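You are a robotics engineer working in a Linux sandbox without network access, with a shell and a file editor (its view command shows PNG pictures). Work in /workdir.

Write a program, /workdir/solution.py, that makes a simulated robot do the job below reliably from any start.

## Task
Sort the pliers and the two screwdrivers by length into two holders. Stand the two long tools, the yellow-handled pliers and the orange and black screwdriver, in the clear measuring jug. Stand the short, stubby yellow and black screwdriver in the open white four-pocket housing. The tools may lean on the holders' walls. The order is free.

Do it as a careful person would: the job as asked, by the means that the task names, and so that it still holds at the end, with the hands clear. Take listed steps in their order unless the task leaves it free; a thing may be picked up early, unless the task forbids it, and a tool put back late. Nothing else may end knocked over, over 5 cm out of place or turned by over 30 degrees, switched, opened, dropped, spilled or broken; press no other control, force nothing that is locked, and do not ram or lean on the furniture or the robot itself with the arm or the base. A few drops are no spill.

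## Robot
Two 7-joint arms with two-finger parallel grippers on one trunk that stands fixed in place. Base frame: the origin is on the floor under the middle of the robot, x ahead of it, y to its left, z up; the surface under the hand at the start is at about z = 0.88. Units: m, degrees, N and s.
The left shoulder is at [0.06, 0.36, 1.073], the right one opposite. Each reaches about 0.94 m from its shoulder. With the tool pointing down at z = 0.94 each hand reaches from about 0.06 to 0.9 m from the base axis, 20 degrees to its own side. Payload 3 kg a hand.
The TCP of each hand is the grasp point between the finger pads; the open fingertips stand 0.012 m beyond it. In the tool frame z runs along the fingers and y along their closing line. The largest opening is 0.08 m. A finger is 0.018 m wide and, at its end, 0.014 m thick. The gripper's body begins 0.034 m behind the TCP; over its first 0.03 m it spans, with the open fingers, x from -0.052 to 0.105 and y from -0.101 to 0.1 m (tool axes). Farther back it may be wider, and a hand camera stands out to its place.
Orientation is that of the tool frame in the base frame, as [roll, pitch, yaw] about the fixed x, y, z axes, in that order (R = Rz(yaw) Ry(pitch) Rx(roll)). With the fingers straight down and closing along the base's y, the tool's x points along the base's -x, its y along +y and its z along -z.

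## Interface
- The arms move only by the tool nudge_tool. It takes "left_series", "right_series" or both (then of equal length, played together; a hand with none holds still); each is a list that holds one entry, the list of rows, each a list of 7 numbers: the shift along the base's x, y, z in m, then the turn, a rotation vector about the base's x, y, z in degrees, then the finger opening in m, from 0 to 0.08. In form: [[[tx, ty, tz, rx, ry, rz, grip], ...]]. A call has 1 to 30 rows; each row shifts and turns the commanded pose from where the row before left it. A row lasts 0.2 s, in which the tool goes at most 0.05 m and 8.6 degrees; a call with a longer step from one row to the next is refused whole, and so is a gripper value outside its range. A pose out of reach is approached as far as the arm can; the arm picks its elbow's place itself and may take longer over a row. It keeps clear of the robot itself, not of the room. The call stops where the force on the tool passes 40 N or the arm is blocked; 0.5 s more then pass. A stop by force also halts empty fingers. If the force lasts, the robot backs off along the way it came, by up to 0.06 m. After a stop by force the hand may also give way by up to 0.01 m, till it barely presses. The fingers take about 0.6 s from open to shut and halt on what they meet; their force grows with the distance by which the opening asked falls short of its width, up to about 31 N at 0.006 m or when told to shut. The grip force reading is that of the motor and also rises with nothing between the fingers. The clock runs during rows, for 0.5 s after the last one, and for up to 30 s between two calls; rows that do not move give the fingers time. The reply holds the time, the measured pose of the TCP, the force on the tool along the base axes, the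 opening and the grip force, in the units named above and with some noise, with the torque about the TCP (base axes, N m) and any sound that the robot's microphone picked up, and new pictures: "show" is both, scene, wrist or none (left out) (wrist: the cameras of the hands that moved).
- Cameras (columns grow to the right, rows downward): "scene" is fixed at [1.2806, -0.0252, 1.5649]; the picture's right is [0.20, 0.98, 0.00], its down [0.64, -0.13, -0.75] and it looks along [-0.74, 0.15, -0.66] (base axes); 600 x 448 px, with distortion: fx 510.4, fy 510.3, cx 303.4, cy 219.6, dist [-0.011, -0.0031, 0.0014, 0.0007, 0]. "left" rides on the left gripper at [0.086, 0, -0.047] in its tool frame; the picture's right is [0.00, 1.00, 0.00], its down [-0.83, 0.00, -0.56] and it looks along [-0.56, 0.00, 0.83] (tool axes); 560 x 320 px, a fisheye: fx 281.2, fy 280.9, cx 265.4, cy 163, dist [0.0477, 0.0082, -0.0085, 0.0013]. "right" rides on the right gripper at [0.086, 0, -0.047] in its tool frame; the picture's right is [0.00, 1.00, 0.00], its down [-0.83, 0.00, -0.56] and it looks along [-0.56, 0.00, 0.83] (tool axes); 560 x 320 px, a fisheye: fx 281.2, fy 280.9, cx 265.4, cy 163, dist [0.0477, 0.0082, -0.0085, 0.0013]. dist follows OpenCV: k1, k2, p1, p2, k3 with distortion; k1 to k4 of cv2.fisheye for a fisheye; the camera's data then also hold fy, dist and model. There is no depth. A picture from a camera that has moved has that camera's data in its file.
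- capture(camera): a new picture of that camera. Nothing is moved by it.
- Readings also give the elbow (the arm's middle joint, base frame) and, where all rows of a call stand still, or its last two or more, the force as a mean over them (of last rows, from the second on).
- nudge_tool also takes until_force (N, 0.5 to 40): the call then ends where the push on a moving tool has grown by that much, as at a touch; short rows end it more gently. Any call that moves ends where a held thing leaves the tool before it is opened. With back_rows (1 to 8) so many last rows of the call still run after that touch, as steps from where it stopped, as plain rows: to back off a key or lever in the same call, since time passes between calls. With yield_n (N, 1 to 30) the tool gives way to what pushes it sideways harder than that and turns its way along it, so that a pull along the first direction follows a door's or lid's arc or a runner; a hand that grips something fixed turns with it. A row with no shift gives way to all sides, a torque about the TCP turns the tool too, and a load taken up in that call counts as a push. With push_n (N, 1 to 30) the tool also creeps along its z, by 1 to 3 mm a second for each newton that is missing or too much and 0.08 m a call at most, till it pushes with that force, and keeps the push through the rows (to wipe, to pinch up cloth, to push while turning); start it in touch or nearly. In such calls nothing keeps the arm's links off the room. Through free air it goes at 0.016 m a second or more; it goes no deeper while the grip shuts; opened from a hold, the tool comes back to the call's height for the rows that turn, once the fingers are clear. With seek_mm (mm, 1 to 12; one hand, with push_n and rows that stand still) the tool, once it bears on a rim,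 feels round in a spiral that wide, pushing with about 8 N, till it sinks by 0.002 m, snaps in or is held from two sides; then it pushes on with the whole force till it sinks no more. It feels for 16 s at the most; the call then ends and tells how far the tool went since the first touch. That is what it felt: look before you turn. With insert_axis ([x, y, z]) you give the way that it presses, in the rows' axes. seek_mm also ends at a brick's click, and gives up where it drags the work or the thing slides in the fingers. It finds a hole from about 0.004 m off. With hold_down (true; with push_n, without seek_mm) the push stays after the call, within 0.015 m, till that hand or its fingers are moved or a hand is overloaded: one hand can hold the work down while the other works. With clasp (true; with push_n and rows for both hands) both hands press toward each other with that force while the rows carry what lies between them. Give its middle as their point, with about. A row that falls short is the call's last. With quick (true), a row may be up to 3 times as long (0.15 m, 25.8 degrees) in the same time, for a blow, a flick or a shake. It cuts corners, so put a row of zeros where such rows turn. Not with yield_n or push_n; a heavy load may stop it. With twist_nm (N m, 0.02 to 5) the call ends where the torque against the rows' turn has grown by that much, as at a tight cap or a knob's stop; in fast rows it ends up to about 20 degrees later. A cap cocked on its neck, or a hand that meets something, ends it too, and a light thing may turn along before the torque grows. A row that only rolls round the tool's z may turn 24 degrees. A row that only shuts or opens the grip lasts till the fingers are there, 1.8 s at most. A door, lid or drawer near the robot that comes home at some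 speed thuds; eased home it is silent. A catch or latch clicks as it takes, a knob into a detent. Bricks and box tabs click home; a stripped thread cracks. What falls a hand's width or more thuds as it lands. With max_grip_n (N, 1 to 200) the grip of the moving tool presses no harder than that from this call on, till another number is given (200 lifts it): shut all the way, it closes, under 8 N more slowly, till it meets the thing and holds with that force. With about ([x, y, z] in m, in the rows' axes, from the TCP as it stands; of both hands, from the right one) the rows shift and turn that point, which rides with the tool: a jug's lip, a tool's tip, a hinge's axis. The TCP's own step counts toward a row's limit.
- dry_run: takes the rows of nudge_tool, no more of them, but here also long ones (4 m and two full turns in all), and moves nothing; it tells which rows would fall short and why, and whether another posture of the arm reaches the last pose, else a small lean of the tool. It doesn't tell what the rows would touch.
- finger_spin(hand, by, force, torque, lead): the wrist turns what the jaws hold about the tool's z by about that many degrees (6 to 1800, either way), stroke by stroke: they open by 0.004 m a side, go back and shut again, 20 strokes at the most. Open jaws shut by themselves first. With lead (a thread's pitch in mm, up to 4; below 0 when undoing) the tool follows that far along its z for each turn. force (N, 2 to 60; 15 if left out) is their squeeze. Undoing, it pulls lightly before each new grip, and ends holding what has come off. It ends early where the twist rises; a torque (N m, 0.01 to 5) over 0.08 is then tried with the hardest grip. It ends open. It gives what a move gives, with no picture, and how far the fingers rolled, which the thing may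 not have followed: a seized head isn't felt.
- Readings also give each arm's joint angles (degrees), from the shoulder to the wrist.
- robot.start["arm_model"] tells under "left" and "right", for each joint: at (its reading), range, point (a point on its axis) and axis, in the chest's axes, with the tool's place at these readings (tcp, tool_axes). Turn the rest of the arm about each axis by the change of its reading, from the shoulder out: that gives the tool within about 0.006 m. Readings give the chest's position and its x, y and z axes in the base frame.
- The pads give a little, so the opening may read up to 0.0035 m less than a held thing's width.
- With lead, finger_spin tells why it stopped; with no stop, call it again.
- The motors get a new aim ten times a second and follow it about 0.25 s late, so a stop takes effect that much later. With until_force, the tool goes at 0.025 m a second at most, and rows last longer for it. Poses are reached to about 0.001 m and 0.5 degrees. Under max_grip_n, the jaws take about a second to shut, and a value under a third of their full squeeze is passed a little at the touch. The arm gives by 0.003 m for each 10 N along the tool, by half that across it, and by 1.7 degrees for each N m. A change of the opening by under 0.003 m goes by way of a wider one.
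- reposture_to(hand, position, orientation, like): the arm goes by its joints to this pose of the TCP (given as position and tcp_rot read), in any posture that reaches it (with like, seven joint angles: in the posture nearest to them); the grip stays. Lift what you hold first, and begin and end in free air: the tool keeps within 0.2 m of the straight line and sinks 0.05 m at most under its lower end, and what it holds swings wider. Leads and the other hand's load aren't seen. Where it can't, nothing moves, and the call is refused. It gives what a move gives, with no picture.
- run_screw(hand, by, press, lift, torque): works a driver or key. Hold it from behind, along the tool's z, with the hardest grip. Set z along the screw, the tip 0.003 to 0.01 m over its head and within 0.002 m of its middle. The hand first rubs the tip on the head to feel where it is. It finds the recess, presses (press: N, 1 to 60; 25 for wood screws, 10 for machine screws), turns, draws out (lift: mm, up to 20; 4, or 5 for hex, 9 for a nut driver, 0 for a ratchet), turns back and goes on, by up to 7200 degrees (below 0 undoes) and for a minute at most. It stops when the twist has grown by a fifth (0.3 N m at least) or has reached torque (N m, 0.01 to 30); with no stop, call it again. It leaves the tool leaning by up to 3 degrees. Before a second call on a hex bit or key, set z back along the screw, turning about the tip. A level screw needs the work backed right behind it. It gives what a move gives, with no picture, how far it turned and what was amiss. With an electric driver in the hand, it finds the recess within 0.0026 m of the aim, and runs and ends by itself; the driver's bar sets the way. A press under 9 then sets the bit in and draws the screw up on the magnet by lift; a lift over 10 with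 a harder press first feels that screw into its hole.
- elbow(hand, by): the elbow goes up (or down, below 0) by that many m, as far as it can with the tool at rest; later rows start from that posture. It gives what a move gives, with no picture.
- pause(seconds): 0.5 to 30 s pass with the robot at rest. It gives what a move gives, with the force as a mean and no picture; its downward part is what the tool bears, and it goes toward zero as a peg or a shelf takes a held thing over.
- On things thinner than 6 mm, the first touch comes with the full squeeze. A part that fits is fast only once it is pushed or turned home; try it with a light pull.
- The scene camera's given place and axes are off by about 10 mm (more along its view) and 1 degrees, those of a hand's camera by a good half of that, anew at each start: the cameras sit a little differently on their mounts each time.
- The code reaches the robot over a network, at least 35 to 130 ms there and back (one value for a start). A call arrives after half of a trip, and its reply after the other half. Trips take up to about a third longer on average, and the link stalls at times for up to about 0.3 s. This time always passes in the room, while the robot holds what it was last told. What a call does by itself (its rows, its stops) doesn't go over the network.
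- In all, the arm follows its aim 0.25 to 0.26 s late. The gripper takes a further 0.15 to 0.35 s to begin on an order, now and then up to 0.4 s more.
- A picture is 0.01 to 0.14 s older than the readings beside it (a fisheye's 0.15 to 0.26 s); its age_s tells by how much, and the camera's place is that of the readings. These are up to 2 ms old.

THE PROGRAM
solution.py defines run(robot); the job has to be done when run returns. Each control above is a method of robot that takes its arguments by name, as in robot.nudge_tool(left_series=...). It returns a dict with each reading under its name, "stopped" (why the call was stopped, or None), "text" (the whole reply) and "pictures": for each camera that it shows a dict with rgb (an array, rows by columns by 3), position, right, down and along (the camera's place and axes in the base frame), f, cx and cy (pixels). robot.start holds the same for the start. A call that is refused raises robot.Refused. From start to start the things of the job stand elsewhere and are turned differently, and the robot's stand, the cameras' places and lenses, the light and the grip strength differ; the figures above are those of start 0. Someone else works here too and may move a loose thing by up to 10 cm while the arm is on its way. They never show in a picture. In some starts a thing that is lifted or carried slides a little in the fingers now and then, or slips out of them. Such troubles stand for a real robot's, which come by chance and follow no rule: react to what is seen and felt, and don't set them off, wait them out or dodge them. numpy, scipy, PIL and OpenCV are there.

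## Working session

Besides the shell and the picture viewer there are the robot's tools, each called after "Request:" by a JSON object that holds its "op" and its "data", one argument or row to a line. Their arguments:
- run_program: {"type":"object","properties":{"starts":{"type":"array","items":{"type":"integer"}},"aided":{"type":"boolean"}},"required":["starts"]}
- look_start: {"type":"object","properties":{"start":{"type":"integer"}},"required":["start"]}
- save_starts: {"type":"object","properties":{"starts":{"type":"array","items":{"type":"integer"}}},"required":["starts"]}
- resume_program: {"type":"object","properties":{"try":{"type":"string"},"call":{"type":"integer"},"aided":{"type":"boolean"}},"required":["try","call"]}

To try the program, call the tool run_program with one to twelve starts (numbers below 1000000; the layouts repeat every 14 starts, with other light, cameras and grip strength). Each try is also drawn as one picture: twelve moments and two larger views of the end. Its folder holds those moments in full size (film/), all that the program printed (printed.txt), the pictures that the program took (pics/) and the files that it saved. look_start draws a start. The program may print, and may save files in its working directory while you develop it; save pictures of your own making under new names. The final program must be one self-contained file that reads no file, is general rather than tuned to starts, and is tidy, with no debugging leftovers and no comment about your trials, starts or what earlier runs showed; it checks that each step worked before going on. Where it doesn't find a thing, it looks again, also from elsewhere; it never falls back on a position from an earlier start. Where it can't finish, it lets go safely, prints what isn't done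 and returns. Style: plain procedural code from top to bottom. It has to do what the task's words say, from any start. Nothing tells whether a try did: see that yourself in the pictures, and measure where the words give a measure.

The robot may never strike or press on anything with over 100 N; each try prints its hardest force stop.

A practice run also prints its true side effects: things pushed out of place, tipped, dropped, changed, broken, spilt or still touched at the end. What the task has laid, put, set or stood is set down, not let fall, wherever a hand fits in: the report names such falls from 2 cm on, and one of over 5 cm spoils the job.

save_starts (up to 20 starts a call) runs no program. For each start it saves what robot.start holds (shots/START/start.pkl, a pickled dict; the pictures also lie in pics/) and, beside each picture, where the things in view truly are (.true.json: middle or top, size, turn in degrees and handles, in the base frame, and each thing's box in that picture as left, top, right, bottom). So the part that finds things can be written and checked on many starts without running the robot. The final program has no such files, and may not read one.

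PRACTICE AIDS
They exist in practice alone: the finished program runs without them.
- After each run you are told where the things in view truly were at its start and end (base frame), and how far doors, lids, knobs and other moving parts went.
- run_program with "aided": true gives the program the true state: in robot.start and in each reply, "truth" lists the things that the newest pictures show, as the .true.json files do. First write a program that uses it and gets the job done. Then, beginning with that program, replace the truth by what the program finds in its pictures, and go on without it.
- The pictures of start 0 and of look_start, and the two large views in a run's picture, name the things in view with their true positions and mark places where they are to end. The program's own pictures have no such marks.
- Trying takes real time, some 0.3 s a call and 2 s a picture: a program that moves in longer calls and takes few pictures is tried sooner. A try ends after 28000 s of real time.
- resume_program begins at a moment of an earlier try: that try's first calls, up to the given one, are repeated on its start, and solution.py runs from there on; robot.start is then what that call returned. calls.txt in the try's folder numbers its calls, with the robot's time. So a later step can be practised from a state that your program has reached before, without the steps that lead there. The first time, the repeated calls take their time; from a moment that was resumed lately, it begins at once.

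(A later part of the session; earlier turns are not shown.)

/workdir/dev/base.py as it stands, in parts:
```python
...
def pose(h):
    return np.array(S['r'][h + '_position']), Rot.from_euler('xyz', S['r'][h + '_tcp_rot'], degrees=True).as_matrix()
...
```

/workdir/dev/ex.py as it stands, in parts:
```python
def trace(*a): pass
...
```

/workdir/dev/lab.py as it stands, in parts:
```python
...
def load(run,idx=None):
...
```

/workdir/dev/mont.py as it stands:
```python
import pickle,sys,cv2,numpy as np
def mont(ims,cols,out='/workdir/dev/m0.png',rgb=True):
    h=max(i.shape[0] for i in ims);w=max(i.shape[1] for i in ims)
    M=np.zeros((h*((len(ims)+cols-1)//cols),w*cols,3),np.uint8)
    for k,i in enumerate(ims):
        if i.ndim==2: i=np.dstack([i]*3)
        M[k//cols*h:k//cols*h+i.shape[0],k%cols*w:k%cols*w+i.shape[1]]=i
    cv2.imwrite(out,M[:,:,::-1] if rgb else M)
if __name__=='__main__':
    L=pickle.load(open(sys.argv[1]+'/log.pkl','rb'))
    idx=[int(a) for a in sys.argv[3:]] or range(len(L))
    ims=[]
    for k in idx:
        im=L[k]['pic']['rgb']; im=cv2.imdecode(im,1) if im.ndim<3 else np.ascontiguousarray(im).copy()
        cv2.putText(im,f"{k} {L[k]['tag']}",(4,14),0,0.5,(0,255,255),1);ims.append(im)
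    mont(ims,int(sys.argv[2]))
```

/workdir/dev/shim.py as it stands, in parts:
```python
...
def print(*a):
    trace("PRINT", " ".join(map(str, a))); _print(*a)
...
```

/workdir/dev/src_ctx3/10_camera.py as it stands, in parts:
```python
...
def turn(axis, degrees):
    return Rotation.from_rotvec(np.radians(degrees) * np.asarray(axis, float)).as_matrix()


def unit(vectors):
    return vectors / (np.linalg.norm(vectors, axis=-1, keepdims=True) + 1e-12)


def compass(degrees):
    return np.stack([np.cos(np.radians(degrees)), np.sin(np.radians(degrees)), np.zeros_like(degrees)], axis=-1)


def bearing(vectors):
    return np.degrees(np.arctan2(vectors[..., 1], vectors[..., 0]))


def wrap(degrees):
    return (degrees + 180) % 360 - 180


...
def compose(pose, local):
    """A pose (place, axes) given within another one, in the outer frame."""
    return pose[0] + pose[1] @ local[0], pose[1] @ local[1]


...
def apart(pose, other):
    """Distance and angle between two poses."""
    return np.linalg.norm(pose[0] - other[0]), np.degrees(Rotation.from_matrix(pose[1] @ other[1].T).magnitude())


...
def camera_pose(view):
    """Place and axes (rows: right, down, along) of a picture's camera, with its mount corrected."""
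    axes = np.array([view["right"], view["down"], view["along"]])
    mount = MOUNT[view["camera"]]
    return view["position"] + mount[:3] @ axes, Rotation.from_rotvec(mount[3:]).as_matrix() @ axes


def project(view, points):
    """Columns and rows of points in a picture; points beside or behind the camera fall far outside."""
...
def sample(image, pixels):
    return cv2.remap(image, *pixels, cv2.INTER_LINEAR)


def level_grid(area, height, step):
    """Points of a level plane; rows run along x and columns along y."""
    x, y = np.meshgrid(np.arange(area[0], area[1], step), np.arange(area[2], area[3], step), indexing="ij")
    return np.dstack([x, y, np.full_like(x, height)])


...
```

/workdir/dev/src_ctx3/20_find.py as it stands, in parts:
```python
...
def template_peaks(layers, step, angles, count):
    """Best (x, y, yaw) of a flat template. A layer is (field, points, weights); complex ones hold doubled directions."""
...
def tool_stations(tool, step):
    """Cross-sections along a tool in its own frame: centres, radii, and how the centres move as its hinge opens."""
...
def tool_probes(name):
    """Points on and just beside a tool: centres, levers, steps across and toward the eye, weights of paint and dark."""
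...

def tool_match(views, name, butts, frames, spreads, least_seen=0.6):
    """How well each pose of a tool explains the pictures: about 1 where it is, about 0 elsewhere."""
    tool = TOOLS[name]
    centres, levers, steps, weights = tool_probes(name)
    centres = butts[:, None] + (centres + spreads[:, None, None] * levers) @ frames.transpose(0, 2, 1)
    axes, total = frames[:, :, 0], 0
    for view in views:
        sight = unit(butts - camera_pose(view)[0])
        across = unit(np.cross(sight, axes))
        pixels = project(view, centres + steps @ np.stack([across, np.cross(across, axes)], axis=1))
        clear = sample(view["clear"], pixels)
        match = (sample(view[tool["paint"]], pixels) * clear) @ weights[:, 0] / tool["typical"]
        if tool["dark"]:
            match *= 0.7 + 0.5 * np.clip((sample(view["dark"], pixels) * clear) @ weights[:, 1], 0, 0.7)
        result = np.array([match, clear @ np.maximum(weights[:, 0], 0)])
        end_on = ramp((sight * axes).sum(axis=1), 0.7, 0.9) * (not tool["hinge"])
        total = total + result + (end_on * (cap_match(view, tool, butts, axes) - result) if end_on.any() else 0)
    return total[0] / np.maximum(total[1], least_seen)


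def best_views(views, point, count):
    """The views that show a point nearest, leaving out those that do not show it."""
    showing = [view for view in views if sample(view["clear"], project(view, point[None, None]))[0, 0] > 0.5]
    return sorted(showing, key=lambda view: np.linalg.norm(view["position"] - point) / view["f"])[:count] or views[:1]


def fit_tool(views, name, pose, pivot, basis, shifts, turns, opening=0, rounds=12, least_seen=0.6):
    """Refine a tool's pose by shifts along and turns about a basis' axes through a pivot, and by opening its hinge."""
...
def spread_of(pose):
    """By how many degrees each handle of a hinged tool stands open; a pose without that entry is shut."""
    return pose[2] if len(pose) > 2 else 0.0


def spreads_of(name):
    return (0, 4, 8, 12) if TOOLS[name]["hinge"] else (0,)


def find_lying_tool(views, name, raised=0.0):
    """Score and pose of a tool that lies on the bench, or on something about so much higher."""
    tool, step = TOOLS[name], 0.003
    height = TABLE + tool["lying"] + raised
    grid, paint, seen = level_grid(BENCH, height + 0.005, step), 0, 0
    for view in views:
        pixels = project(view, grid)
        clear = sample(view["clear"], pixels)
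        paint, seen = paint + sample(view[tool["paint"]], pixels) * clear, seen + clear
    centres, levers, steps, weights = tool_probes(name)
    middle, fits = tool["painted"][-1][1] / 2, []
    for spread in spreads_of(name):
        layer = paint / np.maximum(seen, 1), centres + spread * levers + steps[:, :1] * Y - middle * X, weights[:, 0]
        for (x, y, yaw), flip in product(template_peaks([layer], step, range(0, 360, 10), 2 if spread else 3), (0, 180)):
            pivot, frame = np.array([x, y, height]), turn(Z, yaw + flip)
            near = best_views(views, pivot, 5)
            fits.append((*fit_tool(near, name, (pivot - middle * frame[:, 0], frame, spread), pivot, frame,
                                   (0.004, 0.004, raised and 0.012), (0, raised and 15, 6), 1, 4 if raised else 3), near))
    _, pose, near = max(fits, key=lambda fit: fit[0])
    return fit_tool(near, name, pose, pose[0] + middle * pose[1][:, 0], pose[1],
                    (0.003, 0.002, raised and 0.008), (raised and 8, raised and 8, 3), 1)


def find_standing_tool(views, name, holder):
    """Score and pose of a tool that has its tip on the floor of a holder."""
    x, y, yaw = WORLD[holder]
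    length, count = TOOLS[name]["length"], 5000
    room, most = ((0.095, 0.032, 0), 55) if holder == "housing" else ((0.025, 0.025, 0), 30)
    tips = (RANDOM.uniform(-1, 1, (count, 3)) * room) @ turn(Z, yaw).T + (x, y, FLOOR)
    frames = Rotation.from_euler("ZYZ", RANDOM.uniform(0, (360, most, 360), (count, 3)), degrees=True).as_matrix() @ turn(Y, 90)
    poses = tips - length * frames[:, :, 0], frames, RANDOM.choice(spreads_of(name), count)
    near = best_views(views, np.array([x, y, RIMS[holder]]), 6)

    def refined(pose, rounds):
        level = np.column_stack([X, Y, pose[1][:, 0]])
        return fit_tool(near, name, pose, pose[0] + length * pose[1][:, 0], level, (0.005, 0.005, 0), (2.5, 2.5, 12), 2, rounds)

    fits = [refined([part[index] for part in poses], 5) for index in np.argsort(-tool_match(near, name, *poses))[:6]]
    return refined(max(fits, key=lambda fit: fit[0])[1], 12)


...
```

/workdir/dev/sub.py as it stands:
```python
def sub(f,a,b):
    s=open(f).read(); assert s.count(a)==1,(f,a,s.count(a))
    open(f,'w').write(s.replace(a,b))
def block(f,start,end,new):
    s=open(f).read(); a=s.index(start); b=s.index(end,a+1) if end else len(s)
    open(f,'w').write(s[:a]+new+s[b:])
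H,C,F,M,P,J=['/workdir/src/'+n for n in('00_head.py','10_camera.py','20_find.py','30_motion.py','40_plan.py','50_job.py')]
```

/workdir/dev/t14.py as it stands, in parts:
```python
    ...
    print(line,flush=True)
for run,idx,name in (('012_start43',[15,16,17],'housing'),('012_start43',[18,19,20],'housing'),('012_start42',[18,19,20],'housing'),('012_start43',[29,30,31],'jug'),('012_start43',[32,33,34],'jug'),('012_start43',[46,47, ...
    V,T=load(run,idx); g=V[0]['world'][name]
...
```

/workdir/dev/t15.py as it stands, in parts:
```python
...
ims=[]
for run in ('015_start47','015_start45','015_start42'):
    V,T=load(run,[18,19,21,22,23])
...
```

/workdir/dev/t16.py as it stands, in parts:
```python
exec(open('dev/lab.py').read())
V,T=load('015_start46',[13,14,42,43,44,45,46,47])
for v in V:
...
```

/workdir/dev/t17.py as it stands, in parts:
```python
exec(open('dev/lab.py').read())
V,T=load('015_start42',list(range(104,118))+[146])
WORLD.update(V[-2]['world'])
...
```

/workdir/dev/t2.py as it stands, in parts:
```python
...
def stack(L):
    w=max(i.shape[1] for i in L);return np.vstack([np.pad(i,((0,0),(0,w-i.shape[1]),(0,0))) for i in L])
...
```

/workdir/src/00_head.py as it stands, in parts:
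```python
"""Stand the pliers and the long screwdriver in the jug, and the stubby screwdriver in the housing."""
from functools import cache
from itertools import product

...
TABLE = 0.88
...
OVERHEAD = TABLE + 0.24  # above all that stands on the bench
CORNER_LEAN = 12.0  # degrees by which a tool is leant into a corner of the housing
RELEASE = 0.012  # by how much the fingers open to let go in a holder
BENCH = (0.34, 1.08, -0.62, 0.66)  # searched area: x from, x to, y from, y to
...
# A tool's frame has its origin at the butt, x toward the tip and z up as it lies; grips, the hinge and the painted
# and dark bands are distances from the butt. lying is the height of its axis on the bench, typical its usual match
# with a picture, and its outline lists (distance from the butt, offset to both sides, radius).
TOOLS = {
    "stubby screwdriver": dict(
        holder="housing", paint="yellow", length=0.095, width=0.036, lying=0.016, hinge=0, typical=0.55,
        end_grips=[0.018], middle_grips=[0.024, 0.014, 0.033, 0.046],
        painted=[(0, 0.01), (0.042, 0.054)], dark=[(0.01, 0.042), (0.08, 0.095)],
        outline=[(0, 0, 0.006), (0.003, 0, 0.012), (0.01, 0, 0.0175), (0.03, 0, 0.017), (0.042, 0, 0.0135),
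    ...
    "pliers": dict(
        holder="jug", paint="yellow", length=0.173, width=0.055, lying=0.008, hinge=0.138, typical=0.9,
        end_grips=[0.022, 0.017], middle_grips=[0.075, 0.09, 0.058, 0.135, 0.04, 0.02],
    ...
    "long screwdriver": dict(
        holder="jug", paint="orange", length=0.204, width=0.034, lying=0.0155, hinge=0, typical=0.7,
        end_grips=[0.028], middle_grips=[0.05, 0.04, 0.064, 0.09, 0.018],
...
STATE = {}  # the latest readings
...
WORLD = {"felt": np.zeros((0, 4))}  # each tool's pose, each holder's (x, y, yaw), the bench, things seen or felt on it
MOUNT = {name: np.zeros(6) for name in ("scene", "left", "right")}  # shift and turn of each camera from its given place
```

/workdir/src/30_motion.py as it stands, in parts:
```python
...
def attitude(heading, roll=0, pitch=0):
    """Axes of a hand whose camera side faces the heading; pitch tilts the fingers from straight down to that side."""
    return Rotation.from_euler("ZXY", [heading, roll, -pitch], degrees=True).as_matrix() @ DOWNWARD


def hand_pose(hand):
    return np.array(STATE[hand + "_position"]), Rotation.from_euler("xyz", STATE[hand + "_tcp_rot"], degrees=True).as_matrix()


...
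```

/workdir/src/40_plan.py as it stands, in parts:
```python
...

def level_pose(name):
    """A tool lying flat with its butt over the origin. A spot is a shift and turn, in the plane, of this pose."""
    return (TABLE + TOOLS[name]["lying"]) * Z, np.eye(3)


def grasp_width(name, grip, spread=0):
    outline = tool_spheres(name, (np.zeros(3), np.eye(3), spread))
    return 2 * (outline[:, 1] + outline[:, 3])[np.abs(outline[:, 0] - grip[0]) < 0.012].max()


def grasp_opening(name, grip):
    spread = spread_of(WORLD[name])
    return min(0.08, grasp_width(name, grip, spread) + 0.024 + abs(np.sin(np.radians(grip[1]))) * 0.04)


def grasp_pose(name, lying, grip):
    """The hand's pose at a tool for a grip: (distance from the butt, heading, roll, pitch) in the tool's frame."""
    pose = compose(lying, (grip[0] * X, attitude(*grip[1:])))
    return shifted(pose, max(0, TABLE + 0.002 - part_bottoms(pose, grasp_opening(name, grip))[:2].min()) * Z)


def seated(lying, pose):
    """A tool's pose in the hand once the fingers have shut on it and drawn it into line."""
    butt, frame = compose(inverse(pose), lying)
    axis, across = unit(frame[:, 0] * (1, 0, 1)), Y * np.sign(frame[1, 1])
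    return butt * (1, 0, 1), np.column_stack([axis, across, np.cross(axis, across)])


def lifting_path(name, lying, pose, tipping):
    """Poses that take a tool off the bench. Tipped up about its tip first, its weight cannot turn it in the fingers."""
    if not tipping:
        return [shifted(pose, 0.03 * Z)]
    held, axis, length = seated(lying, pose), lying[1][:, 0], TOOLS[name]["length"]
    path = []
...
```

```bash
cd /workdir; cat > dev/t20.py <<'E'
exec(open('dev/lab.py').read())
def draw(v,name,pose,col=(0,255,255)):
    tool=TOOLS[name];c,r,lv=tool_stations(tool,0.002);c=c+lv*spread_of(pose);P=pose[0]+c@pose[1].T
    eye=camera_pose(v)[0];ac=unit(np.cross(pose[1][:,0],eye-P))
    im=v.setdefault('im',v['rgb'].copy())
    for a,b in zip(*project(v,np.vstack([P+ac*r[:,None],P-ac*r[:,None]]))):
        if abs(a)<1e4 and abs(b)<1e4: cv2.circle(im,(int(a),int(b)),1,col,-1)
    return im
def tile(ims,cols,f='dev/m0.png'):
    h,w=max(i.shape[0] for i in ims),max(i.shape[1] for i in ims)
    ims=[cv2.copyMakeBorder(i,0,h-i.shape[0],0,w-i.shape[1],0) for i in ims]
    ims+=[0*ims[0]]*(-len(ims)%cols)
    cv2.imwrite(f,np.vstack([np.hstack(ims[k:k+cols]) for k in range(0,len(ims),cols)])[:,:,::-1])
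E
cat > dev/t21.py <<'E'
exec(open('dev/t20.py').read())
n='stubby screwdriver'; ims=[]
for run,idx in (('022_start52',[28,29]),('022_start49',[29,43,44,46]),('022_start50',[28,29,31])):
    V,T=load(run,idx)
    for v in V:
        t=[t for t in v['truth'] if t['name']==n]
        print(run,t and (t[0]['centre'],t[0]['tilt'],t[0]['yaw'],t[0]['handles']))
        if v['held']:
            STATE.update(v['state']); h=list(v['held'])[0]; pose=compose(hand_pose(h),v['held'][h][1])
        else: pose=v['world'][n]
        ims.append(draw(v,n,pose))
tile(ims,3)
E
python3 dev/t21.py
```

```text
022_start52 ([0.509, 0.041, 0.894], 100, -129.0, [[0.525, 0.06, 0.897]])
022_start52 ([0.509, 0.041, 0.894], 100, -129.0, [[0.525, 0.06, 0.897]])
022_start49 ([0.546, 0.159, 0.894], 100, 128.0, [[0.561, 0.139, 0.897]])
022_start49 ([0.489, 0.032, 0.89], 154, 73.0, [[0.482, 0.008, 0.896]])
022_start49 ([0.489, 0.032, 0.89], 154, 73.0, [[0.482, 0.008, 0.896]])
022_start49 ([0.745, -0.08, 0.993], 76, -4.0, [[0.738, -0.08, 1.018]])
022_start50 ([0.574, -0.106, 0.896], 64, -172.0, [[0.599, -0.102, 0.898]])
022_start50 ([0.574, -0.106, 0.896], 64, -172.0, [[0.599, -0.102, 0.898]])
022_start50 ([0.77, -0.077, 0.993], 85, 150.0, [[0.774, -0.079, 1.019]])
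```

View /workdir/dev/m0.png

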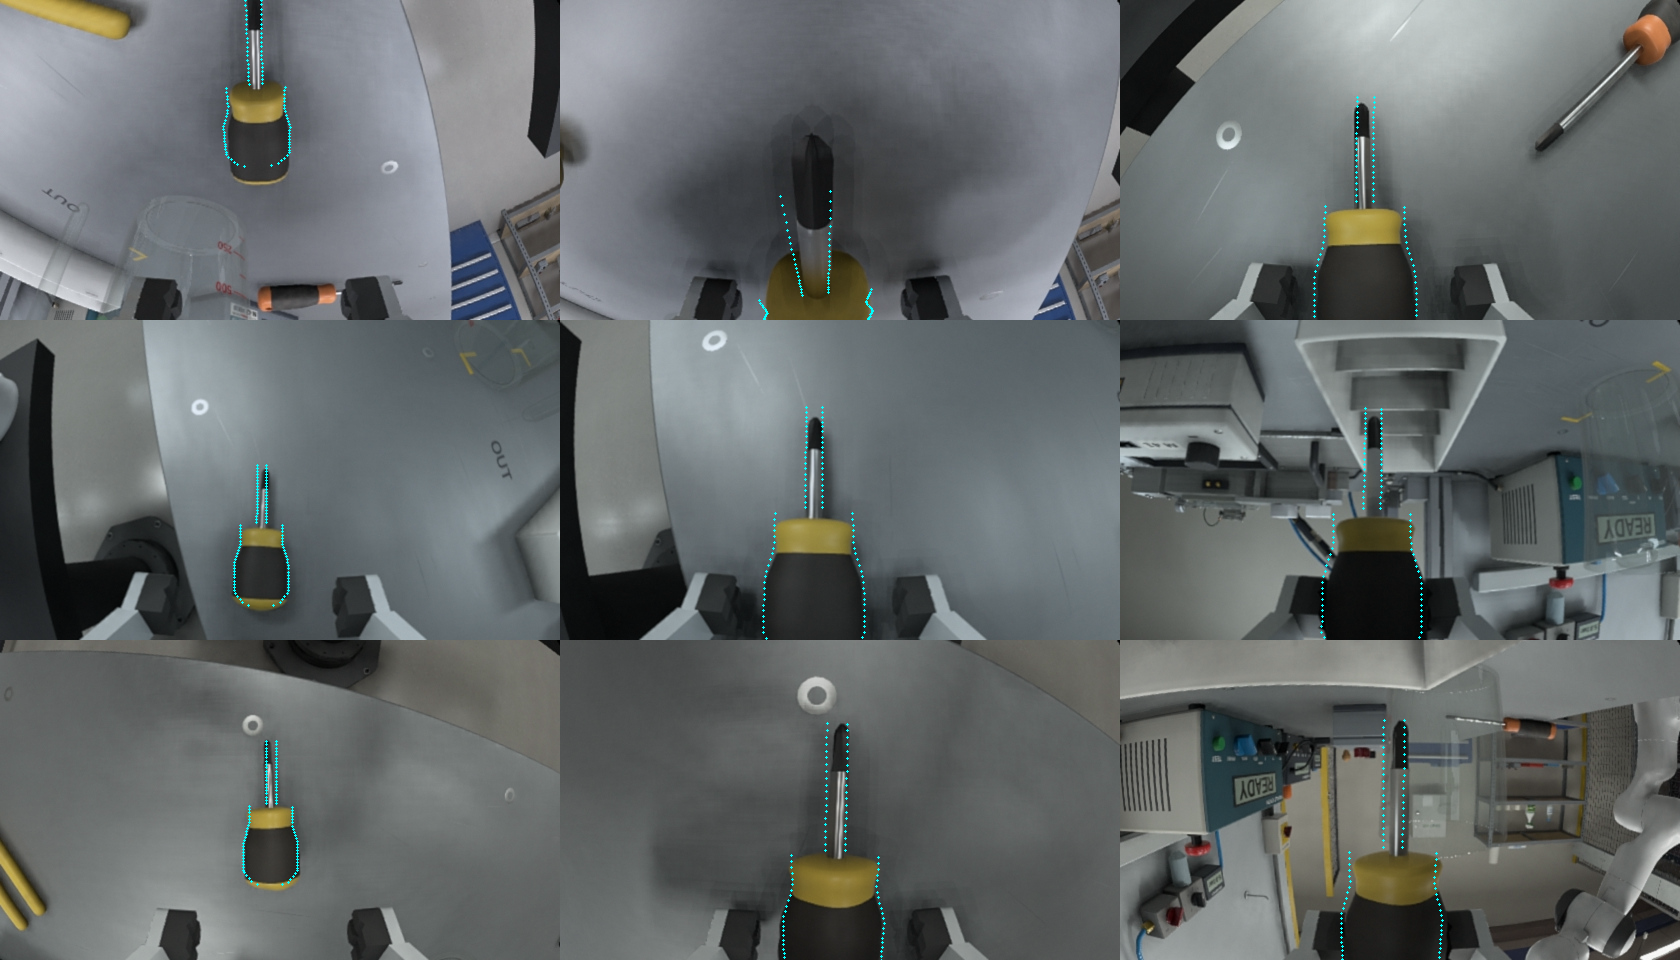

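```bash
cd /workdir; python3 - <<'E'
exec(open('dev/sub.py').read())
sub(F,'def tool_match(','''def tip_match(view, tips, axes):
    """How much darker than its surroundings a picture is where a screwdriver's black tip would be, from 0 to 1."""
    across = unit(np.cross(tips - camera_pose(view)[0], axes))
    steps = np.array([(along, side) for side in (0, -0.005, 0.005) for along in (-0.012, -0.008, -0.004)] + [(0.004, 0)])
    pixels = project(view, tips[:, None] + steps @ np.stack([axes, across], axis=1))
    light = sample(view["light"], pixels)
    inside, left, right = light[:, :9].reshape(-1, 3, 3).mean(axis=2).T
    contrast = (2 * np.minimum(left, right) + light[:, 9]) / 3 - inside
    return np.tanh(np.maximum(contrast, 0) / 0.8) * sample(view["clear"], pixels).min(axis=1)


def tool_match(''')
sub(F,'''            match *= 0.7 + 0.5 * np.clip((sample(view["dark"], pixels) * clear) @ weights[:, 1], 0, 0.7)
''','''            match *= 0.7 + 0.5 * np.clip((sample(view["dark"], pixels) * clear) @ weights[:, 1], 0, 0.7)
            match *= 1 + TIPW * tip_match(view, butts + tool["length"] * axes, axes)
''')
E
cat > dev/t22.py <<'E'
exec(open('dev/t20.py').read())
import pickle
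sets=[('022_start49',0),('022_start49',15),('022_start49',30),('015_start46',15),('015_start46',30),('022_start52',0),('022_start52',15),('022_start50',0),('022_start50',15),('015_start42',0),('015_start47',0),('015_start45',0)]
for run,k in sets:
    V,T=load(run,range(k,k+13)); print(run,k,end=' ')
    for n in ('stubby screwdriver','long screwdriver'):
        t=T[n]; ax=unit(np.subtract(t['centre'],t['handles'][0])); print(f"| T inc {np.degrees(np.arcsin(-ax[2])):.0f}",end=' ')
        TIPW=0.; WORLD.clear(); s,pose=find_lying_tool(V,n); belly=TOOLS[n]['end_grips'][0]
        near=best_views(V,pose[0],7)
        for TIPW in (0.,0.5,1.0):
            s,p=fit_tool(near,n,pose,pose[0]+belly*pose[1][:,0],pose[1],(0.003,0.002,0),(0,7 if n[0]=='s' else 2.5,3),rounds=14)
            mid=p[0]+p[1][:,0]*TOOLS[n]['length']/2
            print(f"({s:.2f} i{np.degrees(np.arcsin(-p[1][2,0])):.0f} y{wrap(bearing(p[1][:,0])-t['yaw']):.0f} {np.round((mid-t['centre'])*1000).astype(int)})",end=' ')
    print(flush=True)
E
timeout 570 python3 dev/t22.py
```

```text
022_start49 0 | T inc -0 (1.00 i10 y-2 [ 1 -2 -5]) (1.27 i7 y-2 [ 0 -1 -4]) (1.58 i7 y-1 [ 0 -1 -4]) | T inc -0 (1.13 i3 y0 [ 0  2 -4]) (1.57 i3 y-0 [ 0  1 -4]) (2.01 i3 y-0 [ 0  1 -4]) 
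022_start49 15 | T inc 7 (1.01 i8 y7 [-2 -2 -2]) (1.42 i6 y7 [-2 -2 -1]) (1.84 i6 y7 [-2 -1 -1]) | T inc -0 (1.10 i4 y0 [ 0  2 -5]) (1.54 i4 y-0 [-1  1 -4]) (1.99 i4 y-0 [-1  1 -4]) 
022_start49 30 | T inc 13 (1.02 i9 y-0 [1 0 1]) (1.34 i7 y-0 [2 1 2]) (1.68 i7 y-0 [2 1 2]) | T inc -0 (1.12 i4 y-0 [-1  2 -4]) (1.57 i4 y-0 [-1  2 -4]) (2.02 i4 y-0 [-1  2 -4]) 
015_start46 15 | T inc 4 (1.24 i6 y6 [ 3 -3 -3]) (1.71 i6 y6 [ 3 -3 -3]) (2.18 i6 y6 [ 3 -3 -3]) | T inc -0 (1.19 i5 y0 [ 0  2 -5]) (1.52 i4 y-0 [ 0  1 -5]) (1.87 i4 y-1 [ 0  1 -4]) 
015_start46 30 | T inc 16 (0.99 i12 y0 [ 3 -2  1]) (1.08 i6 y0 [ 3 -2  4]) (1.21 i4 y0 [ 3 -2  5]) | T inc -0 (1.18 i4 y-0 [ 0  1 -5]) (1.53 i4 y-0 [ 0  1 -5]) (1.88 i4 y-0 [ 0  1 -5]) 
022_start52 0 | T inc -0 (1.05 i10 y-1 [-1  2 -5]) (1.40 i7 y-0 [-1  1 -4]) (1.77 i7 y-0 [-1  1 -4]) | T inc -0 (1.12 i5 y-1 [ 1  0 -6]) (1.49 i3 y-0 [ 0 -1 -4]) (1.88 i3 y-0 [ 0 -1 -4]) 
022_start52 15 | T inc 7 (1.06 i7 y7 [ 2 -2 -2]) (1.40 i6 y7 [ 2 -2 -1]) (1.76 i6 y7 [ 2 -2 -1]) | T inc -0 (1.11 i5 y-1 [ 1  0 -5]) (1.48 i3 y-0 [ 1  0 -4]) (1.86 i3 y-0 [ 0  0 -4]) 
022_start50 0 | T inc -0 (1.14 i8 y-0 [ 1  0 -4]) (1.52 i8 y-1 [ 1  0 -4]) (1.91 i8 y-1 [ 1  0 -4]) | T inc -0 (1.16 i5 y0 [-2 -1 -6]) (1.53 i4 y-0 [-2 -1 -5]) (1.91 i4 y-0 [-1 -1 -5]) 
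022_start50 15 | T inc 5 (1.16 i7 y6 [ 1 -3 -4]) (1.58 i7 y6 [ 1 -3 -4]) (2.00 i7 y6 [ 1 -3 -4]) | T inc -0 (1.15 i5 y0 [-2 -1 -5]) (1.53 i4 y-0 [-2 -1 -5]) (1.91 i4 y-0 [-2 -1 -5]) 
015_start42 0 | T inc -0 (1.13 i10 y-1 [-1  0 -5]) (1.58 i9 y0 [-1  0 -5]) (2.03 i9 y0 [-1  0 -5]) | T inc -0 (1.12 i4 y-1 [ 2 -1 -5]) (1.50 i4 y-0 [ 2 -1 -4]) (1.89 i3 y-0 [ 1 -1 -4]) 
015_start47 0 | T inc -0 (1.10 i8 y-2 [ 0  0 -4]) (1.53 i6 y-1 [ 1  0 -3]) (1.98 i6 y-1 [ 1  0 -3]) | T inc -0 (1.16 i3 y-1 [-1  0 -4]) (1.47 i4 y-0 [ 0  0 -4]) (1.78 i4 y-0 [ 0  0 -4]) 
015_start45 0 | T inc -0 (1.03 i11 y-1 [-3 -1 -5]) (1.24 i8 y-0 [-1  0 -4]) (1.51 i8 y-0 [-1  0 -4]) | T inc -0 (1.04 i5 y0 [-2  1 -6]) (1.26 i3 y-0 [-1  0 -4]) (1.50 i3 y-0 [-1  0 -4]) 
```

```bash
cd /workdir; cat > dev/t23.py <<'E'
exec(open('dev/t20.py').read())
sets=[('022_start49',0),('022_start52',0),('022_start50',0),('015_start42',0),('015_start47',0),('015_start45',0),('015_start46',0),('012_start43',0),('012_start44',0)]
R={n:[] for n in TOOLS}
for run,k in sets:
    try: V,T=load(run,range(k,k+13))
    except Exception as e: print(run,e); continue
    for n in TOOLS:
        t=T[n]; TIPW=0.5; L=TOOLS[n]['length']
        yaw=bearing(np.subtract(t['centre'],t['handles'][0]))
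        fr=turn(Z,yaw)@turn(Y,{'s':7,'l':3.5,'p':0}[n[0]]); pose=(np.array(t['centre'])-L/2*fr[:,0]-{'s':.004,'l':.004,'p':0}[n[0]]*Z,fr,0)
        near=best_views(V,pose[0],8)
        for _ in range(2): s,pose=fit_tool(near,n,pose,pose[0]+0.03*pose[1][:,0],pose[1],(0.002,0.002,0.002),(0,2,2),rounds=14)
        p=pose; mid=p[0]+p[1][:,0]*L/2
        ds=np.arange(-.008,.0081,.001)
        tip=sum(tip_match(v,p[0]+(L+ds)[:,None]*p[1][:,0],np.tile(p[1][:,0],(len(ds),1))) for v in near)/len(near)
        R[n].append([s,np.degrees(np.arcsin(-p[1][2,0])),1000*(p[0][2]-TABLE),1000*(mid-t['centre'])@unit(p[1][:,0]*(1,1,0)),1000*ds[tip.argmax()],tip.max()])
for n in R: print(n); print(np.round(R[n],2).T); print(np.mean(R[n],0))
E
timeout 570 python3 dev/t23.py
```

```text
012_start44 [Errno 2] No such file or directory: '/workdir/runs/012_start44/log.pkl'
stubby screwdriver
[[ 1.4   1.48  1.54  1.58  1.54  1.33  1.73  1.6 ]
 [ 3.26  3.87  4.85  7.82  4.46  3.57  6.18  4.65]
 [12.72 13.98 14.71 17.4  15.71 12.33 17.03 14.12]
 [-0.22 -1.09 -0.19 -1.01  0.56 -0.86 -2.33 -0.47]
 [ 3.    0.    2.    2.    1.    3.    1.    1.  ]
 [ 0.69  0.73  0.65  0.82  0.82  0.58  0.74  0.83]]
[ 1.5254  4.8341 14.7507 -0.7018  1.625   0.7335]
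pliers
[[ 1.02  1.03  1.03  1.01  1.04  1.    1.05  1.03]
 [-0.31 -1.1  -1.13 -0.91 -0.92 -0.45 -0.94 -1.39]
 [ 6.68  5.95  6.44  5.95  6.75  5.04  5.63  6.06]
 [ 2.84  1.49  1.18  1.29  0.19  1.1   0.82  0.96]
 [-8.   -1.   -3.   -3.   -8.   -8.    2.   -2.  ]
 [ 0.15  0.05  0.12  0.18  0.06  0.18  0.06  0.1 ]]
[ 1.0277 -0.8932  6.0633  1.2342 -3.875   0.1124]
long screwdriver
[[ 1.6   1.44  1.54  1.51  1.47  1.31  1.49  1.59]
 [ 2.67  2.98  3.58  3.34  3.37  2.22  2.87  3.23]
 [14.62 15.64 15.76 15.98 16.73 13.28 14.88 15.96]
 [-1.51 -0.57 -1.6  -1.86 -0.46 -1.52  0.21 -1.16]
 [ 1.    2.    3.    2.    2.    1.    3.    3.  ]
 [ 0.79  0.65  0.73  0.61  0.56  0.46  0.65  0.79]]
[ 1.4948  3.0319 15.3554 -1.0582  2.125   0.6543]
```

```bash
cd /workdir; python3 - <<'E'
exec(open('dev/sub.py').read())
sub(F,'match *= 1 + TIPW * tip_match','match *= 0.9 + 0.4 * tip_match')
sub(H,'lying=0.016, hinge=0,','lying=0.0175, slope=7, hinge=0,')
sub(H,'lying=0.008, hinge','lying=0.008, slope=0, hinge')
sub(H,'lying=0.0155, hinge=0,','lying=0.0165, slope=3.3, hinge=0,')
sub(H,'''lying is the height of its axis on the bench, typical its usual match
# with a picture, and its outline lists (distance from the butt, offset to both sides, radius).''','''On the bench its butt is at the height lying and its axis slopes down
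# to the tip. typical is its usual match with a picture; the outline lists (distance, offset to both sides, radius).''')
sub(H,'from functools import cache\n','from collections import Counter\nfrom functools import cache\n')
sub(H,'MOUNT = {','FAILED = Counter()  # how often a tool, hand and grip have come to nothing\nMOUNT = {')
sub(H,'CORNER_LEAN = 12.0','CORNER_LEAN = 8.0')
sub(P,'''def level_pose(name):
    """A tool lying flat with its butt over the origin. A spot is a shift and turn, in the plane, of this pose."""
    return (TABLE + TOOLS[name]["lying"]) * Z, np.eye(3)


''','')
block(F,'def find_lying_tool','def find_standing_tool','''def level_pose(name):
    """A tool lying on the bench with its butt over the origin. A spot is a shift and turn, in the plane, of this pose."""
    return (TABLE + TOOLS[name]["lying"]) * Z, turn(Y, TOOLS[name]["slope"])


def fit_lying_tool(views, name, pose, shift, swing, raised, **options):
    """Refine a lying tool's pose in the plane; its height and slant as well if it is raised off the bench."""
    pivot, basis = pose[0] + TOOLS[name]["middle_grips"][0] * pose[1][:, 0], turn(Z, bearing(pose[1][:, 0]))
    shifts, turns = shift * np.array([1, 1, 2.5 * raised]), swing * np.array([1.5 * raised, 2.5 * raised, 1])
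    return fit_tool(views, name, pose, pivot, basis, shifts, turns, 1, **options)


def find_lying_tool(views, name, raised=0.0):
    """Score and pose of a tool that lies on the bench, or on something about so much higher."""
    tool, step = TOOLS[name], 0.003
    grid, paint, seen = level_grid(BENCH, TABLE + tool["lying"] + raised + 0.003, step), 0, 0
    for view in views:
        pixels = project(view, grid)
        clear = sample(view["clear"], pixels)
        paint, seen = paint + sample(view[tool["paint"]], pixels) * clear, seen + clear
    centres, levers, steps, weights = tool_probes(name)
    middle, fits = tool["painted"][-1][1] / 2, []
    for spread in spreads_of(name):
        layer = paint / np.maximum(seen, 1), centres + spread * levers + steps[:, :1] * Y - middle * X, weights[:, 0]
        for (x, y, yaw), flip in product(template_peaks([layer], step, range(0, 360, 10), 2 if spread else 3), (0, 180)):
            spot = np.array([x, y, raised]) - middle * compass(yaw + flip), turn(Z, yaw + flip)
            near, pose = best_views(views, np.array([x, y, TABLE + raised]), 5), (*compose(spot, level_pose(name)), spread)
            fits.append((*fit_lying_tool(near, name, pose, 0.004, 6, raised > 0, rounds=4 if raised else 3), near))
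    _, pose, near = max(fits, key=lambda fit: fit[0])
    return fit_lying_tool(near, name, pose, 0.003, 3, raised > 0)


''')
sub(F,'''def tool_match(views, name, butts, frames, spreads, least_seen=0.6):
    """How well each pose of a tool explains the pictures: about 1 where it is, about 0 elsewhere."""
    tool = TOOLS[name]
    centres, levers, steps, weights = tool_probes(name)
''','''def tool_match(views, name, butts, frames, spreads, least_seen=0.6, edges=True):
    """How well each pose of a tool explains the pictures: about 1 where it is, about 0 elsewhere.

    Without edges, only the colours on the tool count, and not those beside it.
    """
    tool = TOOLS[name]
    centres, levers, steps, weights = tool_probes(name)
    weights = weights if edges else np.maximum(weights, 0) * tool["typical"]
''')
sub(F,"clear @ np.maximum(weights[:, 0], 0)])","clear @ np.maximum(tool_probes(name)[3][:, 0], 0)])")
sub(P,'''    pose = compose(lying, (grip[0] * X, attitude(*grip[1:])))''','''    pose = compose(lying, (grip[0] * X, turn(Y, -TOOLS[name]["slope"]) @ attitude(*grip[1:])))''')
E
cat > dev/t24.py <<'E'
exec(open('dev/t20.py').read())
import re
for d in sorted(glob.glob('runs/0[12][2-9]_start*')):
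    if not os.path.exists(d+'/log.pkl') or not os.path.exists(d+'/trace.txt'): continue
    lines=[l for l in open(d+'/trace.txt') if ' confirm ' in l or ' way ' in l]
    items=[];k=0
    for l in lines:
        if ' way ' in l: way=re.search(r'\((left|right) \((.*?)\)',l); k=0; continue
        k+=1
        if k==2 and way: items.append((int(re.search(r' p(\d+)',l).group(1))-1,way.group(2),l))
    items=items[:6]
    if not items: continue
    V,T=load(d[5:],[i for i,_,_ in items])
    for v,(i,g,l) in zip(V,items):
        n=[n for n in TOOLS if ' '+n in l][0]; old=v['world'][n]
        pose=(*compose((old[0]*(1,1,0),turn(Z,bearing(old[1][:,0]))),level_pose(n)),spread_of(old))
        s,f=fit_lying_tool([v],n,pose,.004,3,False,least_seen=.15)
        pres=[tool_match([v],n,(pose[0]+dd*pose[1][:,0])[None],pose[1][None],np.array([pose[2]]),.15,False)[0] for dd in (0,-.06,-.03,.03,.06)]
        print(d[5:],n[:4],f'{g:16}',f'old {float(l.split(n)[1].split()[0]):.2f} fit {s:.2f} {1000*apart(f,pose)[0]:.1f}mm {apart(f,pose)[1]:.1f}deg pres',np.round(pres,2),re.search(r'dT.*',l).group(0))
E
timeout 570 python3 dev/t24.py
```

```text
012_start42 stub 0.018 0 0 45     old 1.47 fit 2.03 4.4mm 0.3deg pres [0.66 0.   0.   0.02 0.  ] dT[-2  1  0]
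012_start42 plie 0.075 0 0 0      old 0.67 fit 1.04 0.3mm 0.1deg pres [0.96 0.   0.2  0.4  0.27] dT[-4 -9  0]
012_start42 plie 0.075 0 0 0      old 0.71 fit 1.07 1.5mm 1.6deg pres [0.99 0.   0.22 0.41 0.28] dT[-6  8  0]
012_start42 plie 0.075 0 0 0      old 0.71 fit 1.08 1.8mm 1.8deg pres [0.98 0.   0.23 0.4  0.28] dT[-7  7  0]
012_start42 plie 0.022 0 0 45     old 1.11 fit 1.11 0.9mm 0.4deg pres [0.99 0.7  0.8  0.57 0.38] dT[ 0 -9  0]
012_start43 stub 0.018 0 0 26     old 1.58 fit 2.27 3.6mm 3.6deg pres [0.99 0.   0.   0.   0.  ] dT[ 2 -1  0]
012_start43 plie 0.075 180 0 0    old 1.05 fit 1.05 0.4mm 0.0deg pres [0.99 0.57 0.76 0.71 0.54] dT[ 8 -3  0]
012_start43 plie 0.022 0 0 45     old 1.11 fit 1.11 0.5mm 0.1deg pres [1.   0.7  0.81 0.6  0.36] dT[ 7 -4  0]
012_start43 long 0.05 0 0 0       old 1.18 fit 1.05 2.7mm 1.2deg pres [0.77 0.   0.05 0.   0.  ] dT[ 4 -2  0]
012_start43 long 0.028 0 0 45     old 1.18 fit 1.13 1.6mm 1.2deg pres [0.77 0.   0.   0.   0.  ] dT[2 3 0]
015_start42 stub 0.018 0 0 45     old 1.65 fit 2.02 3.4mm 0.3deg pres [0.75 0.   0.   0.01 0.  ] dT[0 1 0]
015_start42 plie 0.075 0 0 0      old 1.01 fit 1.01 1.4mm 1.1deg pres [0.92 0.   0.1  0.38 0.24] dT[-2 -9  0]
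015_start42 plie 0.075 0 0 0      old 1.01 fit 1.02 0.3mm 0.1deg pres [0.93 0.   0.19 0.38 0.26] dT[-1 -9  0]
015_start42 plie 0.075 0 0 0      old 1.01 fit 1.01 0.8mm 0.3deg pres [0.94 0.   0.08 0.38 0.25] dT[-1 -9  0]
015_start42 plie 0.022 0 0 45     old 1.11 fit 1.11 0.7mm 0.1deg pres [1.   0.67 0.79 0.6  0.41] dT[-6 -4  0]
015_start42 plie 0.075 0 0 0      old 1.06 fit 1.06 1.3mm 0.8deg pres [0.98 0.   0.22 0.37 0.17] dT[-12  -4   0]
015_start45 stub 0.018 0 0 45     old 1.57 fit 1.90 2.6mm 0.6deg pres [0.82 0.   0.   0.   0.  ] dT[-1  2  0]
015_start45 plie 0.075 180 0 0    old 1.03 fit 1.03 2.4mm 0.1deg pres [0.98 0.61 0.75 0.81 0.7 ] dT[-2 -9  0]
015_start45 plie 0.022 0 0 45     old 1.11 fit 1.11 0.2mm 0.0deg pres [1.   0.67 0.79 0.6  0.36] dT[-6  4  0]
015_start45 long 0.028 0 0 45     old 1.08 fit 1.03 3.0mm 1.8deg pres [0.78 0.   0.   0.   0.  ] dT[-1  2  0]
015_start46 stub 0.018 0 0 26     old 1.85 fit 2.43 1.7mm 1.4deg pres [0.89 0.   0.   0.   0.  ] dT[2 1 0]
015_start46 stub 0.024 0 0 0      old 1.61 fit 1.79 2.4mm 2.2deg pres [0.97 0.   0.   0.06 0.  ] dT[ 0 -3  0]
015_start46 stub 0.018 0 0 45     old 1.52 fit 1.89 3.9mm 2.7deg pres [0.73 0.   0.   0.   0.  ] dT[3 0 7]
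015_start46 plie 0.022 0 0 45     old 1.11 fit 1.11 1.0mm 0.5deg pres [1.   0.66 0.78 0.59 0.4 ] dT[-6  1  0]
015_start46 plie 0.022 0 0 45     old 1.11 fit 1.11 1.2mm 0.5deg pres [1.   0.66 0.78 0.6  0.4 ] dT[-6  0  0]
015_start46 long 0.05 180 0 0     old 1.03 fit 0.97 5.5mm 1.0deg pres [ 0.76  0.28  0.    0.3  -0.11] dT[-1  0  0]
015_start47 stub 0.018 0 0 45     old 1.61 fit 2.03 3.4mm 3.0deg pres [0.85 0.   0.   0.   0.  ] dT[-1  1  0]
015_start47 plie 0.075 180 0 0    old 1.06 fit 1.06 0.5mm 0.2deg pres [0.99 0.77 0.92 0.76 0.63] dT[ 5 -7  0]
015_start47 plie 0.022 0 0 36     old 1.11 fit 1.11 0.2mm 0.2deg pres [1.   0.68 0.82 0.71 0.55] dT[ 8 -2  0]
015_start47 long 0.05 180 0 25    old 1.16 fit 1.08 1.5mm 0.1deg pres [0.7  0.05 0.   0.   0.  ] dT[ 1 -5  0]
015_start47 long 0.028 0 0 45     old 1.05 fit 1.04 3.1mm 1.4deg pres [0.75 0.   0.   0.   0.  ] dT[0 6 1]
022_start49 stub 0.018 0 0 45     old 0.00 fit 0.00 7.0mm 5.0deg pres [0. 0. 0. 0. 0.] dT[-64 -69   2]
022_start49 stub 0.018 0 0 45     old 1.55 fit 1.95 4.1mm 4.0deg pres [0.75 0.   0.   0.   0.  ] dT[-3 -2  2]
022_start49 stub 0.018 0 0 45     old 1.59 fit 1.95 4.4mm 2.3deg pres [0.76 0.   0.   0.03 0.  ] dT[ 2 -1  6]
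022_start49 plie 0.075 180 0 0    old 1.03 fit 1.03 3.3mm 0.3deg pres [0.98 0.66 0.8  0.8  0.66] dT[-6 -8  0]
022_start49 plie 0.022 0 0 45     old 1.11 fit 1.11 0.9mm 0.1deg pres [0.99 0.67 0.8  0.57 0.34] dT[-6  4  0]
022_start49 long 0.05 0 10 0      old 1.32 fit 1.17 3.0mm 0.2deg pres [0.77 0.   0.05 0.   0.  ] dT[-4 -1  0]
022_start50 stub 0.024 0 0 0      old 0.00 fit 0.00 4.4mm 2.4deg pres [0. 0. 0. 0. 0.] dT[-6 92  0]
022_start50 stub 0.018 0 0 26     old 1.67 fit 2.10 2.4mm 1.8deg pres [1.04 0.   0.   0.   0.  ] dT[ 0 -3  0]
022_start50 plie 0.075 0 0 0      old 1.03 fit 1.02 2.6mm 0.7deg pres [0.96 0.   0.12 0.4  0.25] dT[ 1 -9  0]
022_start50 plie 0.022 0 0 36     old 1.11 fit 1.11 1.4mm 0.3deg pres [0.99 0.67 0.8  0.56 0.37] dT[ 5 -5  0]
022_start50 long 0.05 180 0 0     old 1.03 fit 0.93 6.0mm 5.5deg pres [ 0.65  0.3   0.05  0.41 -0.13] dT[-6 -2  0]
022_start50 long 0.028 0 0 45     old 1.10 fit 1.09 4.6mm 2.5deg pres [0.69 0.   0.   0.   0.  ] dT[-1  1  0]
022_start52 stub 0.033 155 0 0    old 0.00 fit 0.00 6.3mm 0.3deg pres [0. 0. 0. 0. 0.] dT[-15  81   2]
022_start52 stub 0.024 0 0 -12    old 0.72 fit 1.54 8.1mm 1.6deg pres [0.74 0.   0.   0.15 0.21] dT[ 29 -25   2]
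022_start52 stub 0.024 0 0 -12    old 0.32 fit 1.58 7.0mm 1.7deg pres [0.87 0.   0.   0.12 0.22] dT[ 3 -1  2]
022_start52 stub 0.024 0 10 0     old 1.22 fit 1.54 3.2mm 0.2deg pres [1.01 0.   0.   0.14 0.14] dT[ -4 -10   2]
022_start52 stub 0.024 0 0 -12    old 0.76 fit 1.66 8.0mm 0.6deg pres [0.94 0.   0.   0.14 0.21] dT[  6 -27   2]
022_start52 stub 0.024 0 0 -12    old 0.75 fit 1.62 7.6mm 0.5deg pres [0.89 0.   0.   0.14 0.21] dT[  8 -24   2]
```

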